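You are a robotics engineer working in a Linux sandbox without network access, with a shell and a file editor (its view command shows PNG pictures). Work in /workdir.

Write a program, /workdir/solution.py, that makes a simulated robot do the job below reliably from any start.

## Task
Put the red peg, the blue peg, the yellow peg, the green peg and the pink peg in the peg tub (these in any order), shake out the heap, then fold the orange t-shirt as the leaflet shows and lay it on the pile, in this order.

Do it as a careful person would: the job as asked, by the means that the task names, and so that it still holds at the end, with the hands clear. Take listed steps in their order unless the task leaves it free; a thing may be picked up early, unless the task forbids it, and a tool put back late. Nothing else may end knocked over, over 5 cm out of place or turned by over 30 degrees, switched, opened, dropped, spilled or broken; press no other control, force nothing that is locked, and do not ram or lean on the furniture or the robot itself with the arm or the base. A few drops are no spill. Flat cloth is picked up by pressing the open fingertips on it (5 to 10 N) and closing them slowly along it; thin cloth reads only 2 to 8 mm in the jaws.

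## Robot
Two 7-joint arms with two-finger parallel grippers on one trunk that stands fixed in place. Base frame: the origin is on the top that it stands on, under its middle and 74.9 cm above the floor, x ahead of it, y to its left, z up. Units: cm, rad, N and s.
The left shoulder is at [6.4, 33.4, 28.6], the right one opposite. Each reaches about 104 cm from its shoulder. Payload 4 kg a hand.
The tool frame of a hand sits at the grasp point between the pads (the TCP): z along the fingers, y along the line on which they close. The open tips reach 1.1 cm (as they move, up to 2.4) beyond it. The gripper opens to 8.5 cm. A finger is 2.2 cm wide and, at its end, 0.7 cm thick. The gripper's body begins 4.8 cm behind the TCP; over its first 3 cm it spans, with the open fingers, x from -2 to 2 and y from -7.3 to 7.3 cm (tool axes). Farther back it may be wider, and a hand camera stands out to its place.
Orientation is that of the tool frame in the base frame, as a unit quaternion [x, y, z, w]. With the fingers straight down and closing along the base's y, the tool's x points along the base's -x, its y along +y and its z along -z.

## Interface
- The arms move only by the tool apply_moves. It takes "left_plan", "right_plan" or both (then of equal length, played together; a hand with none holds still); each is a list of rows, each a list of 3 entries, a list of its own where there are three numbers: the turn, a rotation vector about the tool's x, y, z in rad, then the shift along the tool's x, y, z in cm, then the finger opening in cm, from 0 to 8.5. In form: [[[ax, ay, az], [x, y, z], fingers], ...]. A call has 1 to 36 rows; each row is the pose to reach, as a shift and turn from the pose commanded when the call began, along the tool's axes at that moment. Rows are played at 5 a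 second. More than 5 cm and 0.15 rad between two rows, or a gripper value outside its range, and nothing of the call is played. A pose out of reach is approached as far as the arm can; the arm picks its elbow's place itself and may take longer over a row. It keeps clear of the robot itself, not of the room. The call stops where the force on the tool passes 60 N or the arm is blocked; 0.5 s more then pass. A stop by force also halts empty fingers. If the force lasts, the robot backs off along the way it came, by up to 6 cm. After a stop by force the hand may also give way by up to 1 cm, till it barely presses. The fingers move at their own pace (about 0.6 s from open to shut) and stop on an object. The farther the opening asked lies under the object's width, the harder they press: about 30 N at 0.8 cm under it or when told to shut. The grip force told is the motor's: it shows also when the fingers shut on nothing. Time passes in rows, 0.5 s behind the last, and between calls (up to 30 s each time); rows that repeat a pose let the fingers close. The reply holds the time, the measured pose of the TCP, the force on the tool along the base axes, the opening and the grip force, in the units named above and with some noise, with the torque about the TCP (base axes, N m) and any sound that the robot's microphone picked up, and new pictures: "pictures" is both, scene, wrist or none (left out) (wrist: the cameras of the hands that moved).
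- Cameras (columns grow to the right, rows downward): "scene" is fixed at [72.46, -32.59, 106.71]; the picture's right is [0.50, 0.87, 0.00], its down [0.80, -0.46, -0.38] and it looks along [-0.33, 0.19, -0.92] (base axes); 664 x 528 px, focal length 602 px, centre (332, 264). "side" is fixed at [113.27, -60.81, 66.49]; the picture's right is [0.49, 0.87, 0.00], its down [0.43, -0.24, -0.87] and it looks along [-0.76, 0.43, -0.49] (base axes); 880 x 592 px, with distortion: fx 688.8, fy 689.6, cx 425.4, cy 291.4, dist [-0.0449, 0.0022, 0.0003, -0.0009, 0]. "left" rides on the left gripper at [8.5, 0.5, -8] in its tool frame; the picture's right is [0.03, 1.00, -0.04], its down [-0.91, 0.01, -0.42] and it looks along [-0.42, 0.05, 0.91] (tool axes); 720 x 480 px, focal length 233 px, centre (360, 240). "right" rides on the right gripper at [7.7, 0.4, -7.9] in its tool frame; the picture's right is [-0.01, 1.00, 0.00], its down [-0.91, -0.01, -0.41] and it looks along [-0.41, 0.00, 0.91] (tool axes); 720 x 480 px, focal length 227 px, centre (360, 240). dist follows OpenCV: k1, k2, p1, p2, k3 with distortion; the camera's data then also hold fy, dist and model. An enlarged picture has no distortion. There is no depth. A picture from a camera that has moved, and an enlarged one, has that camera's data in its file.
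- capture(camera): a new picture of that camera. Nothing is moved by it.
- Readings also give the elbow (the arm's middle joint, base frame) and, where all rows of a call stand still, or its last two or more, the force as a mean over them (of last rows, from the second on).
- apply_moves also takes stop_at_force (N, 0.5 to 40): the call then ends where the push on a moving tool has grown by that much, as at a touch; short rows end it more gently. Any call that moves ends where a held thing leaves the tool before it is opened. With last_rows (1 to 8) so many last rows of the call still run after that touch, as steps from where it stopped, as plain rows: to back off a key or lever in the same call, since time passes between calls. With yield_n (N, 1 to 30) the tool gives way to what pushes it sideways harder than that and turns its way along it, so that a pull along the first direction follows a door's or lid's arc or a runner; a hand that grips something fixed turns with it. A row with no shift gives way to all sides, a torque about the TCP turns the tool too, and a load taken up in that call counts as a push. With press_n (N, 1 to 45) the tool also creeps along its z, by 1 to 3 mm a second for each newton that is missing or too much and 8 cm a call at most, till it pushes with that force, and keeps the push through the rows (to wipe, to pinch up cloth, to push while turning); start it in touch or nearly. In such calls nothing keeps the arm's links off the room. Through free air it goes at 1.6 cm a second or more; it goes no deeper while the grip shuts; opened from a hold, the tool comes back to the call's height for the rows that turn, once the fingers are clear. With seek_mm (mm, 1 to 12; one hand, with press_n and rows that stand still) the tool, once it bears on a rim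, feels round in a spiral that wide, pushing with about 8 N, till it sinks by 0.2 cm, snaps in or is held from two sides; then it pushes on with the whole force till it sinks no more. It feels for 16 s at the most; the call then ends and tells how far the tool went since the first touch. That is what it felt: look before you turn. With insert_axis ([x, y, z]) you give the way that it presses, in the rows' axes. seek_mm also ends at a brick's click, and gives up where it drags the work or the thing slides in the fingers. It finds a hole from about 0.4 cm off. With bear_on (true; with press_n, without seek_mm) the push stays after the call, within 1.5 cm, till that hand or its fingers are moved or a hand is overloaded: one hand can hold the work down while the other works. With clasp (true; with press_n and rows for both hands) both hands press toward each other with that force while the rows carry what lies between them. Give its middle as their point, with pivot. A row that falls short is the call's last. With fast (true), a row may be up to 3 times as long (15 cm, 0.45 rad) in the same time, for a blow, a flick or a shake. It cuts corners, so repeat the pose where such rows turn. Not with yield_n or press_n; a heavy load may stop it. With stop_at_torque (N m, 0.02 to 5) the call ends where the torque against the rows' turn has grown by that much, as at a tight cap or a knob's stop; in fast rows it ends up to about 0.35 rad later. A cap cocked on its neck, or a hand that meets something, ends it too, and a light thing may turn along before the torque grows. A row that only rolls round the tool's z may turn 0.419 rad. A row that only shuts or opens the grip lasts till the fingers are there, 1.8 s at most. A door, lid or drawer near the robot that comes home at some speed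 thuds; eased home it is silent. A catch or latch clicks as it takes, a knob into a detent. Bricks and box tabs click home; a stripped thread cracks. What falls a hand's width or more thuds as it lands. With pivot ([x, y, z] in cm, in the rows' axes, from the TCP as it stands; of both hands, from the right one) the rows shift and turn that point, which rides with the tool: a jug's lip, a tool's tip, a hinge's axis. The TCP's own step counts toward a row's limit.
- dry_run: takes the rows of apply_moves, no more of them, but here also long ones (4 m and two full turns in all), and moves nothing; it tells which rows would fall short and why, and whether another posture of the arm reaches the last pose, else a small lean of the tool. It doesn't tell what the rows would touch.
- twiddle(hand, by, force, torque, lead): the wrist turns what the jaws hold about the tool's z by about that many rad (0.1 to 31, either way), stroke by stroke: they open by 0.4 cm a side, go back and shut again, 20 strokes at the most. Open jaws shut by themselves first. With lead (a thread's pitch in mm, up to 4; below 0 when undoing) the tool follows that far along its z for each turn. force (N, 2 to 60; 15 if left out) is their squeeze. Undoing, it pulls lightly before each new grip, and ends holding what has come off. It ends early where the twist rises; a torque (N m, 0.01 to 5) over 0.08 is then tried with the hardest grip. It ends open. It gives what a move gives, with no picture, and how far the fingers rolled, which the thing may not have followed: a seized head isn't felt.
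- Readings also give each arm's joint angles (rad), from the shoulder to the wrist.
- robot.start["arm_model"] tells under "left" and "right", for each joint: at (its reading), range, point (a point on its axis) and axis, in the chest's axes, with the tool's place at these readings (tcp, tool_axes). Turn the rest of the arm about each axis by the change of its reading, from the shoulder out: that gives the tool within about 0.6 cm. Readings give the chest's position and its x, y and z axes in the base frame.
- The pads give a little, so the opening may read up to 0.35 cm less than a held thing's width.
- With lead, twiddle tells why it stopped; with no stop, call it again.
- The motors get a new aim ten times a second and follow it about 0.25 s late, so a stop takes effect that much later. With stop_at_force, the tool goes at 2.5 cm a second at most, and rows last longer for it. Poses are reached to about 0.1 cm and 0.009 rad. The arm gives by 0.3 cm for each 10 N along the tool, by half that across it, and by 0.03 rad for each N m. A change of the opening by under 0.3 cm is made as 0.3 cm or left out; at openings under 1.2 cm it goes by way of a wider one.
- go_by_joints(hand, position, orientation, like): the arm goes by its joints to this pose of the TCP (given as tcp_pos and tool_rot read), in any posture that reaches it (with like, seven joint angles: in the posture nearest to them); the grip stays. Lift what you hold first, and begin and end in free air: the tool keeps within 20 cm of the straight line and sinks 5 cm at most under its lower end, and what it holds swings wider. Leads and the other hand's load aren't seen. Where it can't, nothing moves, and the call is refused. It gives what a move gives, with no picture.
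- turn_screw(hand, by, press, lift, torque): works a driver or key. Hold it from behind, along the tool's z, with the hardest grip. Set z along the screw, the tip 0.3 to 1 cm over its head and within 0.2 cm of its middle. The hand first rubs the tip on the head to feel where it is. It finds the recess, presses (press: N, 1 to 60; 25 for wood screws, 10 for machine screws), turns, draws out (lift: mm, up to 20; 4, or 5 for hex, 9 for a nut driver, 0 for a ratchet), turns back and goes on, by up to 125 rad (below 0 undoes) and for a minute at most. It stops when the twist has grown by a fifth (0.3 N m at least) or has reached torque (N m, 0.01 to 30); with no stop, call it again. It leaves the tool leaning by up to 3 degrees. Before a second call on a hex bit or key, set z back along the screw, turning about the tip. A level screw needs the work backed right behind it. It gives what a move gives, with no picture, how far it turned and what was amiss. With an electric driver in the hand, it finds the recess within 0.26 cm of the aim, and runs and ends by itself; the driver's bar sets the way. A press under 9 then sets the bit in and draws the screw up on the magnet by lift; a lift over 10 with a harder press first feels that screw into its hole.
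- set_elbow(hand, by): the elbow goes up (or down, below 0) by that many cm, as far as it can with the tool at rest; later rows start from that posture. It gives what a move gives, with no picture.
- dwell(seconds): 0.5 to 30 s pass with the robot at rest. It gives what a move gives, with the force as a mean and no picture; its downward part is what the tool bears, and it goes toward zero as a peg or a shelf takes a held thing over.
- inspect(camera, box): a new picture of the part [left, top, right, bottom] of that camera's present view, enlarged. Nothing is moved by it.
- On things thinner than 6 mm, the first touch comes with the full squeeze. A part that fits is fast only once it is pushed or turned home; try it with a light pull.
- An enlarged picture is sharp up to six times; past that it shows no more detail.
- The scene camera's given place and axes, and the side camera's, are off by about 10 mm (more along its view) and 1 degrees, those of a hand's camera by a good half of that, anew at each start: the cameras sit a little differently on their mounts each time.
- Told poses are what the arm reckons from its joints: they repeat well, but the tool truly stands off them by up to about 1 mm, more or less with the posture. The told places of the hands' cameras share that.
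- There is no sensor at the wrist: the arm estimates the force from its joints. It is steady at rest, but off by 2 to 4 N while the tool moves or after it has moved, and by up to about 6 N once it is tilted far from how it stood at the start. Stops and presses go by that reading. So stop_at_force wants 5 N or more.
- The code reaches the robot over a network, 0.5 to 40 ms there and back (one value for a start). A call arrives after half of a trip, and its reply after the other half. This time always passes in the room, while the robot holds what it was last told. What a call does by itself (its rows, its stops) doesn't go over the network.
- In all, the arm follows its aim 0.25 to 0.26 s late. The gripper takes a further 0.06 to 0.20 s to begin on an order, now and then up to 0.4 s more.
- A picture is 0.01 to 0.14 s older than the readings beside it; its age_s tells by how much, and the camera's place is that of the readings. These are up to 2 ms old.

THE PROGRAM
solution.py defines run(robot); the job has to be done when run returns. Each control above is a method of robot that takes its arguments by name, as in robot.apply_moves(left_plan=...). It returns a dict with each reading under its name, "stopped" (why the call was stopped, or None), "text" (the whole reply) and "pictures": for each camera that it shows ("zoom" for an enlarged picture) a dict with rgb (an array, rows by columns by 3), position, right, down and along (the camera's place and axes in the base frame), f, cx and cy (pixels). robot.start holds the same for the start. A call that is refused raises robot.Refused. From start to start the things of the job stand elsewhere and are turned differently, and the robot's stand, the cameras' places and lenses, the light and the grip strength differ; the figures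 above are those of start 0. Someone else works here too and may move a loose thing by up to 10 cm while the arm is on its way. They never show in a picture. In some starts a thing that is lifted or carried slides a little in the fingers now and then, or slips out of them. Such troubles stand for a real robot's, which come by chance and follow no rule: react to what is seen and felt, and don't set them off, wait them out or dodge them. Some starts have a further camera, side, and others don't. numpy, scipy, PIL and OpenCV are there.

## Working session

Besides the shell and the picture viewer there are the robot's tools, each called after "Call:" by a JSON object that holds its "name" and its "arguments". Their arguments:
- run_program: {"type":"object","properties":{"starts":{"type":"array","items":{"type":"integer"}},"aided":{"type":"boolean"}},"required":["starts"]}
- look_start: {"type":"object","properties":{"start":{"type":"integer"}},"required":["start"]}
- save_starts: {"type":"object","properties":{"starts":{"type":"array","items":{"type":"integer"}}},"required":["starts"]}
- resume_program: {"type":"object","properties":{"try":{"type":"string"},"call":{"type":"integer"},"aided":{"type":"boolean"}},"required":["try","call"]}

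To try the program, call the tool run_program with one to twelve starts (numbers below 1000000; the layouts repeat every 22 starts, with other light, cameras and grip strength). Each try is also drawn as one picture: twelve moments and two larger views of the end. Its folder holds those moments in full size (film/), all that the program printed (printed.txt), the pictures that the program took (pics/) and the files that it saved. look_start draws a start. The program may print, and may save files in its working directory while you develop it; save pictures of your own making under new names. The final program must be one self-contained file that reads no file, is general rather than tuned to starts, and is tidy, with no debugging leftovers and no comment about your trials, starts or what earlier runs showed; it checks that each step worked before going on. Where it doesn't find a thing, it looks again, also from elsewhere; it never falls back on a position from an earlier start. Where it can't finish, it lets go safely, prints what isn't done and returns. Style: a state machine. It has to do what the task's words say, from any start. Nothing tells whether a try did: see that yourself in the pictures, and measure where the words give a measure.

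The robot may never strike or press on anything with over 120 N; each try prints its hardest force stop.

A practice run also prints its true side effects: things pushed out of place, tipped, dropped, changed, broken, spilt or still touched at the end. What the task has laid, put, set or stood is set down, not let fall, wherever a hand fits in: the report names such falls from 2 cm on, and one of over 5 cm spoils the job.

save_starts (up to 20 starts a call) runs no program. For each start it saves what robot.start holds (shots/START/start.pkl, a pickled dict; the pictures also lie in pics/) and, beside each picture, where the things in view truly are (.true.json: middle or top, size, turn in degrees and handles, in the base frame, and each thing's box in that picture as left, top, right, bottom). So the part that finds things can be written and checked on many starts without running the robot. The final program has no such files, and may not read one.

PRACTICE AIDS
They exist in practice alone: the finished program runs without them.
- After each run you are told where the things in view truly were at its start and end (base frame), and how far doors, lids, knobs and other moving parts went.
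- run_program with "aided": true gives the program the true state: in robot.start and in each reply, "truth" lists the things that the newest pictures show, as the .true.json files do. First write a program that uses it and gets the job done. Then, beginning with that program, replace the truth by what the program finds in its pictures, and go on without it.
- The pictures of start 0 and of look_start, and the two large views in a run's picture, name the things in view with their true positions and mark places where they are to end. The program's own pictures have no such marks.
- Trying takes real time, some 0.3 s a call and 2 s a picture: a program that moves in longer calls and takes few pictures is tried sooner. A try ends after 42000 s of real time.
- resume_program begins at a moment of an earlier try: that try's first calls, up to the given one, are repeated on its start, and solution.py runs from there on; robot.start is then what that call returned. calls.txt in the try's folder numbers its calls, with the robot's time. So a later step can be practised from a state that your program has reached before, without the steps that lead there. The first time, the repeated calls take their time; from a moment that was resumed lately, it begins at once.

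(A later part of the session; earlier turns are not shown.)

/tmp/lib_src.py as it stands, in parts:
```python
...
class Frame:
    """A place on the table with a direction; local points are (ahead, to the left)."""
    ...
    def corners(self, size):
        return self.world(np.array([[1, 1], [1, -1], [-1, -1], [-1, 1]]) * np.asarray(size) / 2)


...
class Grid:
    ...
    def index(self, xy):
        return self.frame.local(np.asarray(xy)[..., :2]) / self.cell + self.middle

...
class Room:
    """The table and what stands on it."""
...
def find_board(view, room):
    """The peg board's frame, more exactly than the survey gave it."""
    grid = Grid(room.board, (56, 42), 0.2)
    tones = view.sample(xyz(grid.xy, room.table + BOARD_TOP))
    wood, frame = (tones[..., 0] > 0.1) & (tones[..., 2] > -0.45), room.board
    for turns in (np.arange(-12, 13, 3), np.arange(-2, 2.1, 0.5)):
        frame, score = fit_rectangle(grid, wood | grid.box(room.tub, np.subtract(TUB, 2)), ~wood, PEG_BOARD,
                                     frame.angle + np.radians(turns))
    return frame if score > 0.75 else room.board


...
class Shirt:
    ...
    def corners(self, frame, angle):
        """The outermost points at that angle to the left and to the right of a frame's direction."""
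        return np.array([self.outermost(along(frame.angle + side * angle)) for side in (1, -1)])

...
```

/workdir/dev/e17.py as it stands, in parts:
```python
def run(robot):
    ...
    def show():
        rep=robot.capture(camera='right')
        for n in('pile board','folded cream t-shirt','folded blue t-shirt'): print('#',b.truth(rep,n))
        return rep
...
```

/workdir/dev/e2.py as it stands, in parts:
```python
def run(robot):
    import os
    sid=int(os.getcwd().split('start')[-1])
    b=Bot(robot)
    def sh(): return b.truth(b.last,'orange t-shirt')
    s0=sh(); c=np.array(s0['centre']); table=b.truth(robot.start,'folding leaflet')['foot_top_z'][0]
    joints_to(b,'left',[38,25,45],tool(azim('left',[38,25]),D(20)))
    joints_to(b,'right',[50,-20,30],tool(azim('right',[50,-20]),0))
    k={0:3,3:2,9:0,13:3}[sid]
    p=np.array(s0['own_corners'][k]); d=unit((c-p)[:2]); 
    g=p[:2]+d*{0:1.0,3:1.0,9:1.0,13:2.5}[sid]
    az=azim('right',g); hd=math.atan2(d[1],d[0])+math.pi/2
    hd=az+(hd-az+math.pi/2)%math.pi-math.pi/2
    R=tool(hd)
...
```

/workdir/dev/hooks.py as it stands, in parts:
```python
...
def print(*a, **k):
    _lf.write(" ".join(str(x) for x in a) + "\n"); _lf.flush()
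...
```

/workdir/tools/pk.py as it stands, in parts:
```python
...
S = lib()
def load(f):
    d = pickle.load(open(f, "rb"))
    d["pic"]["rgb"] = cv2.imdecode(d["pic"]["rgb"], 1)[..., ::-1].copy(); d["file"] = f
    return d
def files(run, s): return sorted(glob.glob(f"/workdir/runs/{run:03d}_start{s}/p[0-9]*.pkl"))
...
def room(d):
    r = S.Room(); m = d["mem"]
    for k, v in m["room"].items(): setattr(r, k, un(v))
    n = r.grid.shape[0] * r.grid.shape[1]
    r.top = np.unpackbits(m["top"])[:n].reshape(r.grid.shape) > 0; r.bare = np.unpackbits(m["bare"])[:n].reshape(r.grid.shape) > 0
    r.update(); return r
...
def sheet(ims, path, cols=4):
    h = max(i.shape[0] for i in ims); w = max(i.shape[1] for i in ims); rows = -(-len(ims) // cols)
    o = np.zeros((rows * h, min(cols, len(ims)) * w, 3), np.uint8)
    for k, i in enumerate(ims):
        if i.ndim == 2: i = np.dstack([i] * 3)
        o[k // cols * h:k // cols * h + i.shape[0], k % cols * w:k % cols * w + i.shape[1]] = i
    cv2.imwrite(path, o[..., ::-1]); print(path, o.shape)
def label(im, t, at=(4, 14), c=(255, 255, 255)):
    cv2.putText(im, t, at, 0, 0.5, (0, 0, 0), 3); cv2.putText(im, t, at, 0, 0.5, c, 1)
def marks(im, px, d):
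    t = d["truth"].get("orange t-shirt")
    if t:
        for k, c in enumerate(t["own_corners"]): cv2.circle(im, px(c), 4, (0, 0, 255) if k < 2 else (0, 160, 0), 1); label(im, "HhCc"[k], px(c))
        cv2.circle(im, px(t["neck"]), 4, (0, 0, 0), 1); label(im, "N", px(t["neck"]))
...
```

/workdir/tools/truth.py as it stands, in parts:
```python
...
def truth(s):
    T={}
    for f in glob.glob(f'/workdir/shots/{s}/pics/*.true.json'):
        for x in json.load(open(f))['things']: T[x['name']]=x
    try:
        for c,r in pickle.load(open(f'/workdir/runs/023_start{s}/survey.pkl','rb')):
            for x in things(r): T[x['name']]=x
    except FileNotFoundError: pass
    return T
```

View /workdir/view/a.png

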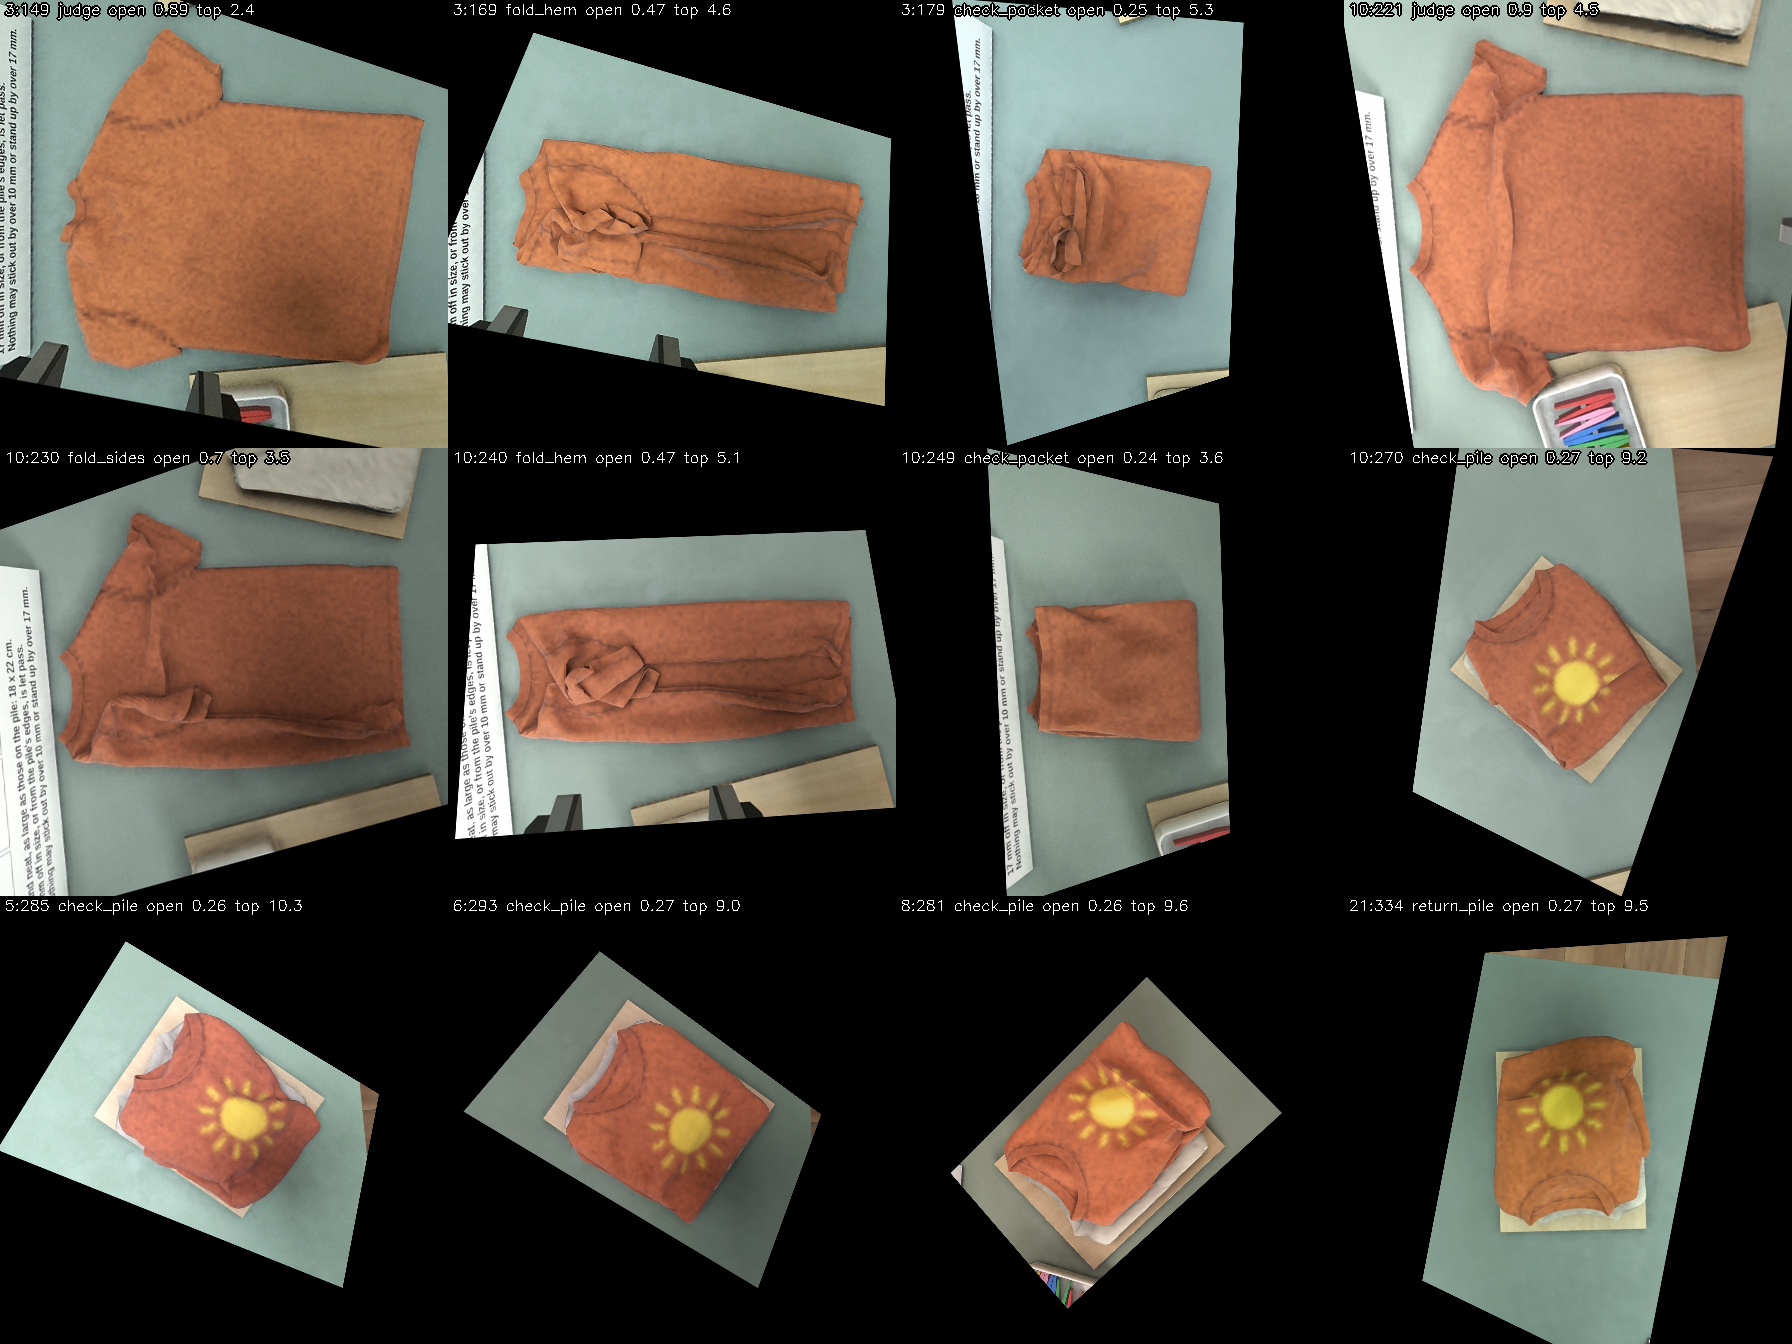

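```bash
cd /workdir && for s in 0 3 4 6 7 8 9 13 21 17; do echo "## $s"; grep -E -B1 '!!' runs/027_start$s/log.txt | grep -v TOUCH | grep -E '!!' | sed -E 's/\[[0-9]+s\] t=[0-9.]+ //; s/^ +//; s/ qL.*//; s/F\[[^]]*\] //g' | cut -c1-250 | head -5; done
```

```text
## 0
c261 apply_m15 L[79.2,-12.5,17.2] h-168 l[56,9] o4.48 sw1 R[88.6,-1.6,13.3] h42 l[29,36] o4.52 sw6 !! left hand out of reach: row 1 (row 1: the arm would meet the other arm; short by 0.4 cm and 0.017 rad)
c263 apply_m7 L[78.7,-12.5,19.5] h-168 l[56,9] o3.95 sw1 R[87.9,-1.8,15.9] h43 l[29,37] o3.99 sw7 !! left hand out of reach: row 1 (row 1: the arm would meet the other arm; short by 1.0 cm and 0.0 rad)
c288 apply_m11 L[70.7,15.9,10] h-10 l[12,-2] o3.95 sw3 R[42,-43.9,36.3] h-17 l[-0,0] o3.99 sw1 !! stopped in row 4 (left hand): the held thing left the tool
c301 apply_m9 L[75.3,11.7,19] h-30 l[25,-8] o0.0 sw3 !! stopped in row 4 (left hand): the held thing left the tool
c319 apply_m3 L[52.2,-9.2,3.2] h15 l[10,-10] o0.15 sw2 !! stopped in row 3 (left hand): the force on the tool passed its limit at 83 N
## 3
c141 apply_m15 L[37.9,-28.6,26] h-7 l[12,-20] o4.03 sw4 R[67.4,-33.6,13.5] h-0 l[-0,-0] o4.03 sw5 !! left hand out of reach: row 3 (row 3: the arm would meet the other arm; short by 3.0 cm and 0.122 rad)
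c143 apply_m7 L[38,-28.5,27] h-7 l[12,-20] o4.03 sw2 R[66.8,-33.6,16.3] h0 l[-0,-0] o4.03 sw4 !! left hand out of reach: row 1 (row 1: the arm would meet the other arm; short by 1.8 cm and 0.0 rad)
## 4
c207 apply_m12 L[44.6,2.4,6.6] h21 l[-0,0] o0.38 sw19 R[70.4,-7,3.8] h-42 l[5,-5] o0.29 sw7 !! left hand out of reach: row 4 (row 4: the arm would meet the other arm; short by 1.9 cm and 0.0 rad)
c209 apply_m10 L[44.5,2.3,6.8] h21 l[-0,0] o0.38 sw15 R[70.5,-7.1,3.9] h-42 l[5,-5] o0.29 sw7 !! left hand out of reach: row 2 (row 2: the arm would meet the other arm; short by 1.9 cm and 0.0 rad)
c211 apply_m10 L[44.6,2.4,7] h21 l[0,0] o0.38 sw14 R[70.6,-7.2,3.9] h-42 l[5,-5] o0.29 sw7 !! left hand out of reach: row 2 (row 2: the arm would meet the other arm; short by 1.9 cm and 0.0 rad)
c213 apply_m10 L[44.6,1.5,7.7] h21 l[-0,-0] o0.38 sw19 R[70.5,-7.1,3.9] h-41 l[5,-4] o0.29 sw7 !! left hand out of reach: row 2 (row 2: the arm would meet the other arm; short by 0.6 cm and 0.0 rad)
c313 apply_m16 L[74.9,-23,0.7] h-56 l[19,-30] o4.03 sw0 R[32.3,-30.2,5.6] h-37 l[0,0] o4.32 sw5 !! stopped in row 16 (left hand): the arm was blocked
## 6
c81 apply_m9 R[15.7,-27.5,23.6] h-30 l[9,3] o4.03 sw3 !! right hand out of reach: row 4 (row 4: the arm would meet the robot's body; short by 3.1 cm and 0.297 rad)
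c89 apply_m9 R[15.6,-27.6,23.9] h-28 l[8,2] o4.03 sw2 !! right hand out of reach: row 3 (row 3: the arm would meet the robot's body; short by 0.4 cm and 0.035 rad)
c97 apply_m9 R[15.7,-27.5,24.1] h-28 l[9,2] o4.03 sw1 !! right hand out of reach: row 3 (row 3: the arm would meet the robot's body; short by 0.5 cm and 0.052 rad)
## 7
c193 apply_m17 L[77.7,-27.7,1.4] h-41 l[36,-32] o4.09 sw2 R[39.2,-34.6,4.7] h-33 l[-0,0] o4.03 sw2 !! stopped in row 17 (left hand): the arm was blocked (hand on something outside)
c293 apply_m17 L[84.6,-24.9,20.5] h-182 l[50,-29] o4.47 sw5 R[97.7,-21.6,13.7] h0 l[43,14] o4.21 sw1 !! left hand out of reach: row 2 (row 2: the arm would meet the other arm; short by 3.5 cm and 0.14 rad) / right hand out of reach: row 2 (row 2: the
c295 apply_m7 L[84.5,-24.7,21.9] h-182 l[50,-29] o4.0 sw5 R[97,-21.8,16.1] h1 l[43,15] o3.89 sw1 !! left hand out of reach: row 1 (row 1: the arm would meet the other arm; short by 1.8 cm and 0.0 rad)
## 8
c164 apply_m4 L[75.8,-12.4,2.3] h-165 l[39,-7] o0.69 sw2 !! stopped in row 4 (left hand): the held thing left the tool
## 9
c169 apply_m12 L[71.6,4.5,0.4] h-60 l[22,-9] o0.19 sw0 !! stopped in row 12 (right hand): the held thing left the tool
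c294 apply_m15 L[37.5,-5.6,19.4] h-81 l[-0,-0] o0.0 sw4 R[52.3,-28.4,19.6] h8 l[0,-0] o0.43 sw2 !! heard: thud / stopped in row 4 (left hand): the held thing left the tool
c355 apply_m16 L[76.5,-22.9,-0.3] h-49 l[26,-31] o4.27 sw3 R[37.6,-26.6,4.4] h120 l[-0,-0] o4.27 sw7 !! stopped in row 16 (left hand): the arm was blocked
c363 apply_m16 L[76.6,-23,0.2] h-53 l[24,-34] o4.27 sw5 R[37.7,-26.6,4.4] h119 l[-0,0] o4.27 sw7 !! stopped in row 16 (left hand): the arm was blocked
c399 apply_m9 L[74.7,-10.5,15.6] h-15 l[29,-18] o0.29 sw2 R[35.5,-22.6,16.5] h-45 l[-0,-0] o0.0 sw1 !! stopped in row 4 (right hand): the held thing left the tool
## 13
c218 apply_m13 L[66.1,-17.6,25.6] h24 l[55,-4] o4.48 sw21 R[79.4,-16,14] h15 l[23,5] o3.96 sw2 !! left hand out of reach: row 2 (row 2: the arm would meet the other arm; short by 3.7 cm and 0.14 rad)
c220 apply_m12 L[66.2,-17.6,25.6] h24 l[55,-4] o4.48 sw15 R[79.5,-15.8,14.1] h15 l[23,5] o3.96 sw2 !! left hand out of reach: row 1 (row 1: the arm would meet the other arm; short by 3.7 cm and 0.14 rad)
c222 apply_m12 L[66.2,-17.5,26.8] h26 l[56,-4] o4.48 sw15 R[79.5,-15.8,14] h15 l[24,6] o3.96 sw2 !! left hand out of reach: row 1 (row 1: the arm would meet the other arm; short by 2.7 cm and 0.087 rad)
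c224 apply_m12 L[66.2,-17.6,26.8] h26 l[56,-4] o4.48 sw15 R[79.5,-15.8,14] h15 l[23,5] o3.96 sw2 !! left hand out of reach: row 1 (row 1: the arm would meet the other arm; short by 2.6 cm and 0.087 rad)
c226 apply_m7 L[66.1,-17.5,27.9] h26 l[56,-4] o4.0 sw15 R[78.7,-16.1,16.8] h15 l[23,5] o3.96 sw2 !! left hand out of reach: row 1 (row 1: the arm would meet the other arm; short by 1.9 cm and 0.0 rad)
## 21
c143 apply_m1 L[39.1,16.1,0] h31 l[0,-0] o0.28 sw5 R[47.4,-25.5,0] h-3 l[0,-0] o0.28 sw2 !! stopped in row 1 (right hand): the force on the tool passed its limit at 71 N
c179 apply_m2 L[56.5,13.2,48.3] h45 l[22,-9] o0.0 sw2 R[56.9,-18.4,48.3] h-45 l[23,7] o0.31 sw5 !! stopped in row 2 (left hand): the held thing left the tool
c182 apply_m9 L[56.6,13.2,48.6] h45 l[22,-9] o4.0 sw2 R[54.8,-19,13.8] h-45 l[12,3] o4.0 sw8 !! stopped in row 5 (right hand): the held thing left the tool
## 17
c193 apply_m1 R[38.7,-5.3,0.4] h20 l[-0,-0] o0.84 sw6 !! stopped in row 1 (right hand): the force on the tool passed its limit at 83 N
c267 apply_m20 L[34.6,10.8,11.7] h-4 l[-23,-2] o5.49 sw5 R[31,13.6,11.7] h50 l[14,-1] o5.49 sw7 !! left hand out of reach: row 12 (row 12: the arm would meet the other arm; short by 1.1 cm and 0.175 rad) / right hand out of reach: row 12 (row 12: the
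c281 apply_m19 L[34,12.3,12.2] h-10 l[-28,-2] o5.49 sw4 R[31,14.7,12.2] h51 l[15,1] o5.49 sw1 !! left hand out of reach: row 12 (row 12: the arm would meet the other arm; short by 0.7 cm and 0.122 rad) / stopped in row 13 (left hand): the arm was blo
c295 apply_m19 L[36,11.6,11.6] h-7 l[-26,-4] o5.49 sw4 R[31.8,14.2,11.9] h59 l[8,6] o5.43 sw1 !! left hand out of reach: row 11 (row 11: the arm would meet the other arm; short by 0.7 cm and 0.122 rad) / stopped in row 12 (left hand): the arm was blo
c309 apply_m19 L[34.1,12.8,12.5] h-5 l[-30,-2] o5.49 sw3 R[31.3,14.6,12.5] h53 l[15,1] o5.57 sw0 !! left hand out of reach: row 12 (row 12: the arm would meet the other arm; short by 0.7 cm and 0.122 rad) / stopped in row 12 (left hand): the arm was 
```

```bash
cd /workdir && f() { grep -E -B$3 -A1 "^   c$2 " runs/027_start$1/log.txt | sed -E 's/\[[0-9]+s\] t=[0-9.]+ //; s/^ +//; s/F\[[^]]*\] //g' | cut -c1-330; echo; }; f 3 141 3; f 4 313 3; f 7 193 3; grep -h "^   bench\|^   room" runs/027_start{3,4,7,9,10}/log.txt | awk 'NR%4==3||NR%4==0' | sed 's/np.float64//g' | cut -c1-200; grep -m1 -A1 "== shake_out" runs/027_start5/log.txt | cut -c1-60
```

```text
c139 apply_m1 L[38.1,-28.7,0.9] h-45 l[5,-10] o4.03 sw1 R[67.4,-33.7,0.9] h-1 l[0,-0] o4.03 sw6
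c140 apply_m2 L[38,-28.6,8] h-45 l[15,-15] o4.03 sw3 R[67.4,-33.6,8.1] h-0 l[-0,0] o4.03 sw5
== judge t=237.2 c140
c141 apply_m15 L[37.9,-28.6,26] h-7 l[12,-20] o4.03 sw4 R[67.4,-33.6,13.5] h-0 l[-0,-0] o4.03 sw5 !! left hand out of reach: row 3 (row 3: the arm would meet the other arm; short by 3.0 cm and 0.122 rad) qL[1.26, 0.667, 0.358, 1.089, -0.272, 1.014, -0.806] qR[0.166, 0.866, 0.403, 1.044, -0.311, 1.29, 0.194]
judge: a move fell short

M c312 judge hem=27.1 all=72.3 hem_off=1.45 cuffs_off=5.08 body=1 sleeves=0.571 area=1056 sun=0 fold=7.4 move=11.2 at [50.0, 2.0] 277 open 0.73
== lay_by_sleeves t=589.6 c312
== relay t=589.6 c312
c313 apply_m16 L[74.9,-23,0.7] h-56 l[19,-30] o4.03 sw0 R[32.3,-30.2,5.6] h-37 l[0,0] o4.32 sw5 !! stopped in row 16 (left hand): the arm was blocked
lay_by_sleeves: a move was stopped: stopped in row 16 (left hand): the arm was blocked; the commanded pose is now the measured one

M c192 judge hem=24.8 all=78.1 hem_off=1.78 cuffs_off=3.38 body=1 sleeves=0.714 area=1150 sun=0 fold=8.64 move=13.4 at [52.0, -1.0] 282 open 0.78
== lay_by_sleeves t=345.6 c192
== relay t=345.6 c192
c193 apply_m17 L[77.7,-27.7,1.4] h-41 l[36,-32] o4.09 sw2 R[39.2,-34.6,4.7] h-33 l[-0,0] o4.03 sw2 !! stopped in row 17 (left hand): the arm was blocked (hand on something outside)
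lay_by_sleeves: a move was stopped: stopped in row 17 (left hand): the arm was blocked (hand on something outside); the commanded pose is now the measured one

   room {'table': (-0.4584831569512552), 'leaflet': ([60.5, 24.5], 2), 'pile': ([93.9, -11.9], 111), 'board': ([28.3, -23.1], 92), 'tub': ([27.9, -13.1], 182), 'heap': array([59.28461538, -0.95      ]
   bench {1: (6.9, [48.5, 3.5], 290), -1: (6.8, [76.5, -10.5], 180)}
   room {'table': (-0.2384731569712758), 'leaflet': ([66.5, 24.5], 4), 'pile': ([91.5, -24.3], 63), 'board': ([22.8, -18.7], 88), 'tub': ([23.2, -8.7], 178), 'heap': array([63.39516129, -1.93548387])}
   bench {1: (7.1, [44.5, 5.5], 290), -1: (5.4, [72.5, -18.5], 170)}
   room {'table': (-0.008473171794050827), 'leaflet': ([63.0, 21.8], 4), 'pile': ([89.7, -19.8], 103), 'board': ([27.3, -24.1], 92), 'tub': ([27.0, -14.1], 182), 'heap': array([60.22868217, -5.2403100
   bench {1: (8.8, [52.5, 1.5], 280), -1: (9.1, [76.5, -12.5], 180)}
   room {'table': (-0.46846600911946157), 'leaflet': ([47.5, 29.5], 2), 'pile': ([88.6, -8.2], 128), 'board': ([23.2, -20.3], 92), 'tub': ([22.8, -10.3], 182), 'heap': array([54.8187251,  4.312749 ])}
   bench {1: (4.7, [44.5, 9.5], 290), -1: (6.6, [54.5, 9.5], 270)}
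   room {'table': (-0.00847315697127582), 'leaflet': ([43.4, 29.5], 6), 'pile': ([83.3, -11.4], 76), 'board': ([25.2, -17.2], 100), 'tub': ([23.4, -7.4], 190), 'heap': array([58.48297872,  4.83191489]
   bench {1: (8.1, [50.5, -24.5], 90), -1: (8.6, [54.5, -24.5], 100)}
== shake_out t=167.4 c104
   c105 [210s] t=171.5 apply_m8 L[50.2,-0.5,34.9] h0 l[10,-7
```

View /workdir/start0/pics/000_scene.png

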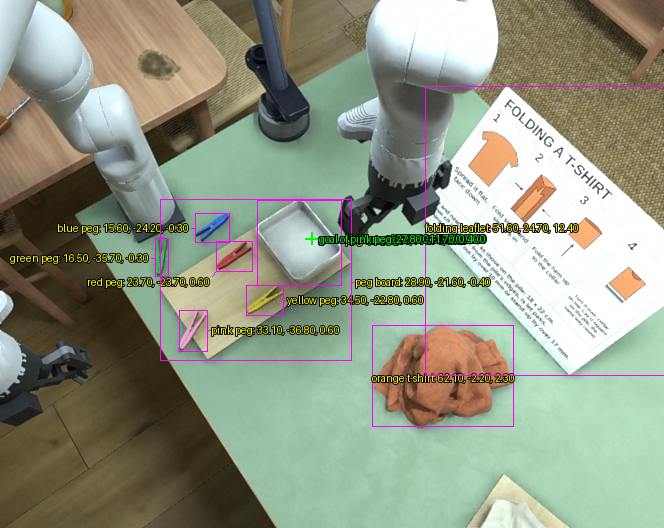

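```bash
cd /workdir && cat /tmp/l.py; ls shots | tr '\n' ' '; ls shots/0 shots/0/pics; ls runs | sed 's/_start/:/' | awk -F: '{a[$1]=a[$1]" "$2} END{for(k in a) print k, a[k]}' | sort | tail -10
```

```text
import sys,time; sys.path.insert(0,'/workdir/tools')
from pk import *
ims=[]
for s in (0,3,4,5,6,7,8,9,10,13,21,17):
    d=load(files(26,s)[9]); r=room(d); t=time.time(); L=S.Layout(r); t=time.time()-t
    im=np.zeros(r.grid.shape+(3,),np.uint8); im[r.top]=(0,90,0); im[r.floor>0]=(150,120,60); im[r.heights>0]=(200,200,200)
    im=cv2.resize(im[::-1,::-1],None,fx=2.5,fy=2.5,interpolation=cv2.INTER_NEAREST)
    px=lambda P: np.rint((189.5-r.grid.index(P))[...,::-1]*2.5).astype(np.int32)
    txt=str(s)
    for side,c in ((1,(255,140,0)),(-1,(0,200,255))):
        cost,f=L.benches[side]; cv2.polylines(im,[px(f.world(S.OUTLINE))],True,c,1)
        here=S.Places(f.origin,f.angle); pk=f.world(list(S.itertools.product((18,30,42),(-10,0,10))))
        st=min(L.stands,key=lambda k:k[0]+2*here.two_hands((20,6.6),-k[2])[0]+30*L.in_the_way(k[1],pk))
        cv2.polylines(im,[px(st[1].corners(S.PILE_BOARD)),px(st[1].world([(0,0),(13,0)]))],True,c,1); txt+=f" {cost:.1f}/{st[0]:.1f}"
    for p in S.POSTS: cv2.circle(im,tuple(px(np.array(p)).tolist()),12,(90,90,90),-1)
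    im=im[60:380,80:390].copy(); label(im,txt+f" {t:.1f}s"); ims.append(im)
sheet(ims,'/workdir/view/a.png',4)
0 1 10 11 12 13 14 15 16 17 18 19 2 20 21 22 23 24 25 26 27 28 29 3 30 31 32 33 34 35 36 37 38 39 4 5 6 7 8 9 shots/0:
pics
start.pkl

shots/0/pics:
000_left.json
000_left.png
000_left.true.json
000_right.json
000_right.png
000_right.true.json
000_scene.json
000_scene.png
000_scene.true.json
000_side.json
000_side.png
000_side.true.json
018  3
019  3
020  3
021  3
022  0 13 3
023  0 1 10 13 14 16 17 19 20 21 3 4
024  0 13 3 4
025  2
026  0 10 13 17 21 3 4 5 6 7 8 9
027  0 10 13 17 21 3 4 5 6 7 8 9
```

```bash
cd /workdir && python3 - <<'EOF'
import json,glob,cv2,numpy as np,sys
sys.path.insert(0,'tools')
from pk import *
T={}
for s in range(40):
    t={}
    for f in glob.glob(f'shots/{s}/pics/*.true.json'):
        j=json.load(open(f)); j=j['things'] if isinstance(j,dict) else j
        for x in j: t[x['name']]=x
    T[s]=t
ims=[]
tops={}
for r,s in [(23,k) for k in (0,1,10,13,14,16,17,19,20,21,3,4)]+[(26,k) for k in (5,6,7,8,9)]+[(25,2)]:
    try:
        d=load(files(r,s)[-1]); tops[s]=room(d).top
        for k,v in load(files(r,s)[6])['truth'].items(): T[s].setdefault(k,v)
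    except Exception as e: print(r,s,repr(e)[:50])
g=S.Room().grid
for s in range(22):
    im=np.zeros((190,190,3),np.uint8)
    if s in tops: im[tops[s]]=(0,70,0)
    im=cv2.resize(im[::-1,::-1],None,fx=2,fy=2,interpolation=0)
    px=lambda P: np.rint((189.5-g.index(P))[...,::-1]*2).astype(np.int32)
    for n,c in (('folding leaflet',(255,255,255)),('pile board',(0,200,255)),('peg board',(200,160,80)),('peg tub',(160,160,160))):
        if n in T[s]:
            x=T[s][n]; cv2.polylines(im,[px(S.Frame(np.array(x['centre'][:2]),np.radians(x['yaw'])).corners(x['size'][:2]))],True,c,1)
    if 'orange t-shirt' in T[s]: cv2.circle(im,tuple(px(np.array(T[s]['orange t-shirt']['centre'])).tolist()),16,(255,120,0),1)
    for p in S.POSTS: cv2.circle(im,tuple(px(np.array(p)).tolist()),10,(90,90,90),-1)
    im=im[50:370,30:340].copy(); label(im,str(s)); ims.append(im)
sheet(ims,'view/a.png',6)
im=cv2.imread('start0/pics/000_scene.png')[90:375,440:664]; cv2.imwrite('view/b.png',cv2.resize(im,None,fx=3,fy=3,interpolation=cv2.INTER_CUBIC))
EOF
ls view | head -30; ls runs/001*/pics | head
```

```text
23 0 IndexError('list index out of range')
23 1 IndexError('list index out of range')
23 10 IndexError('list index out of range')
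23 13 IndexError('list index out of range')
23 14 IndexError('list index out of range')
23 16 IndexError('list index out of range')
23 17 IndexError('list index out of range')
23 19 IndexError('list index out of range')
23 20 IndexError('list index out of range')
23 21 IndexError('list index out of range')
23 3 IndexError('list index out of range')
23 4 IndexError('list index out of range')
view/a.png (1280, 1860, 3)
a.png
b.png
m1.png
m2.pngls: cannot access 'runs/001*/pics': No such file or directory
```

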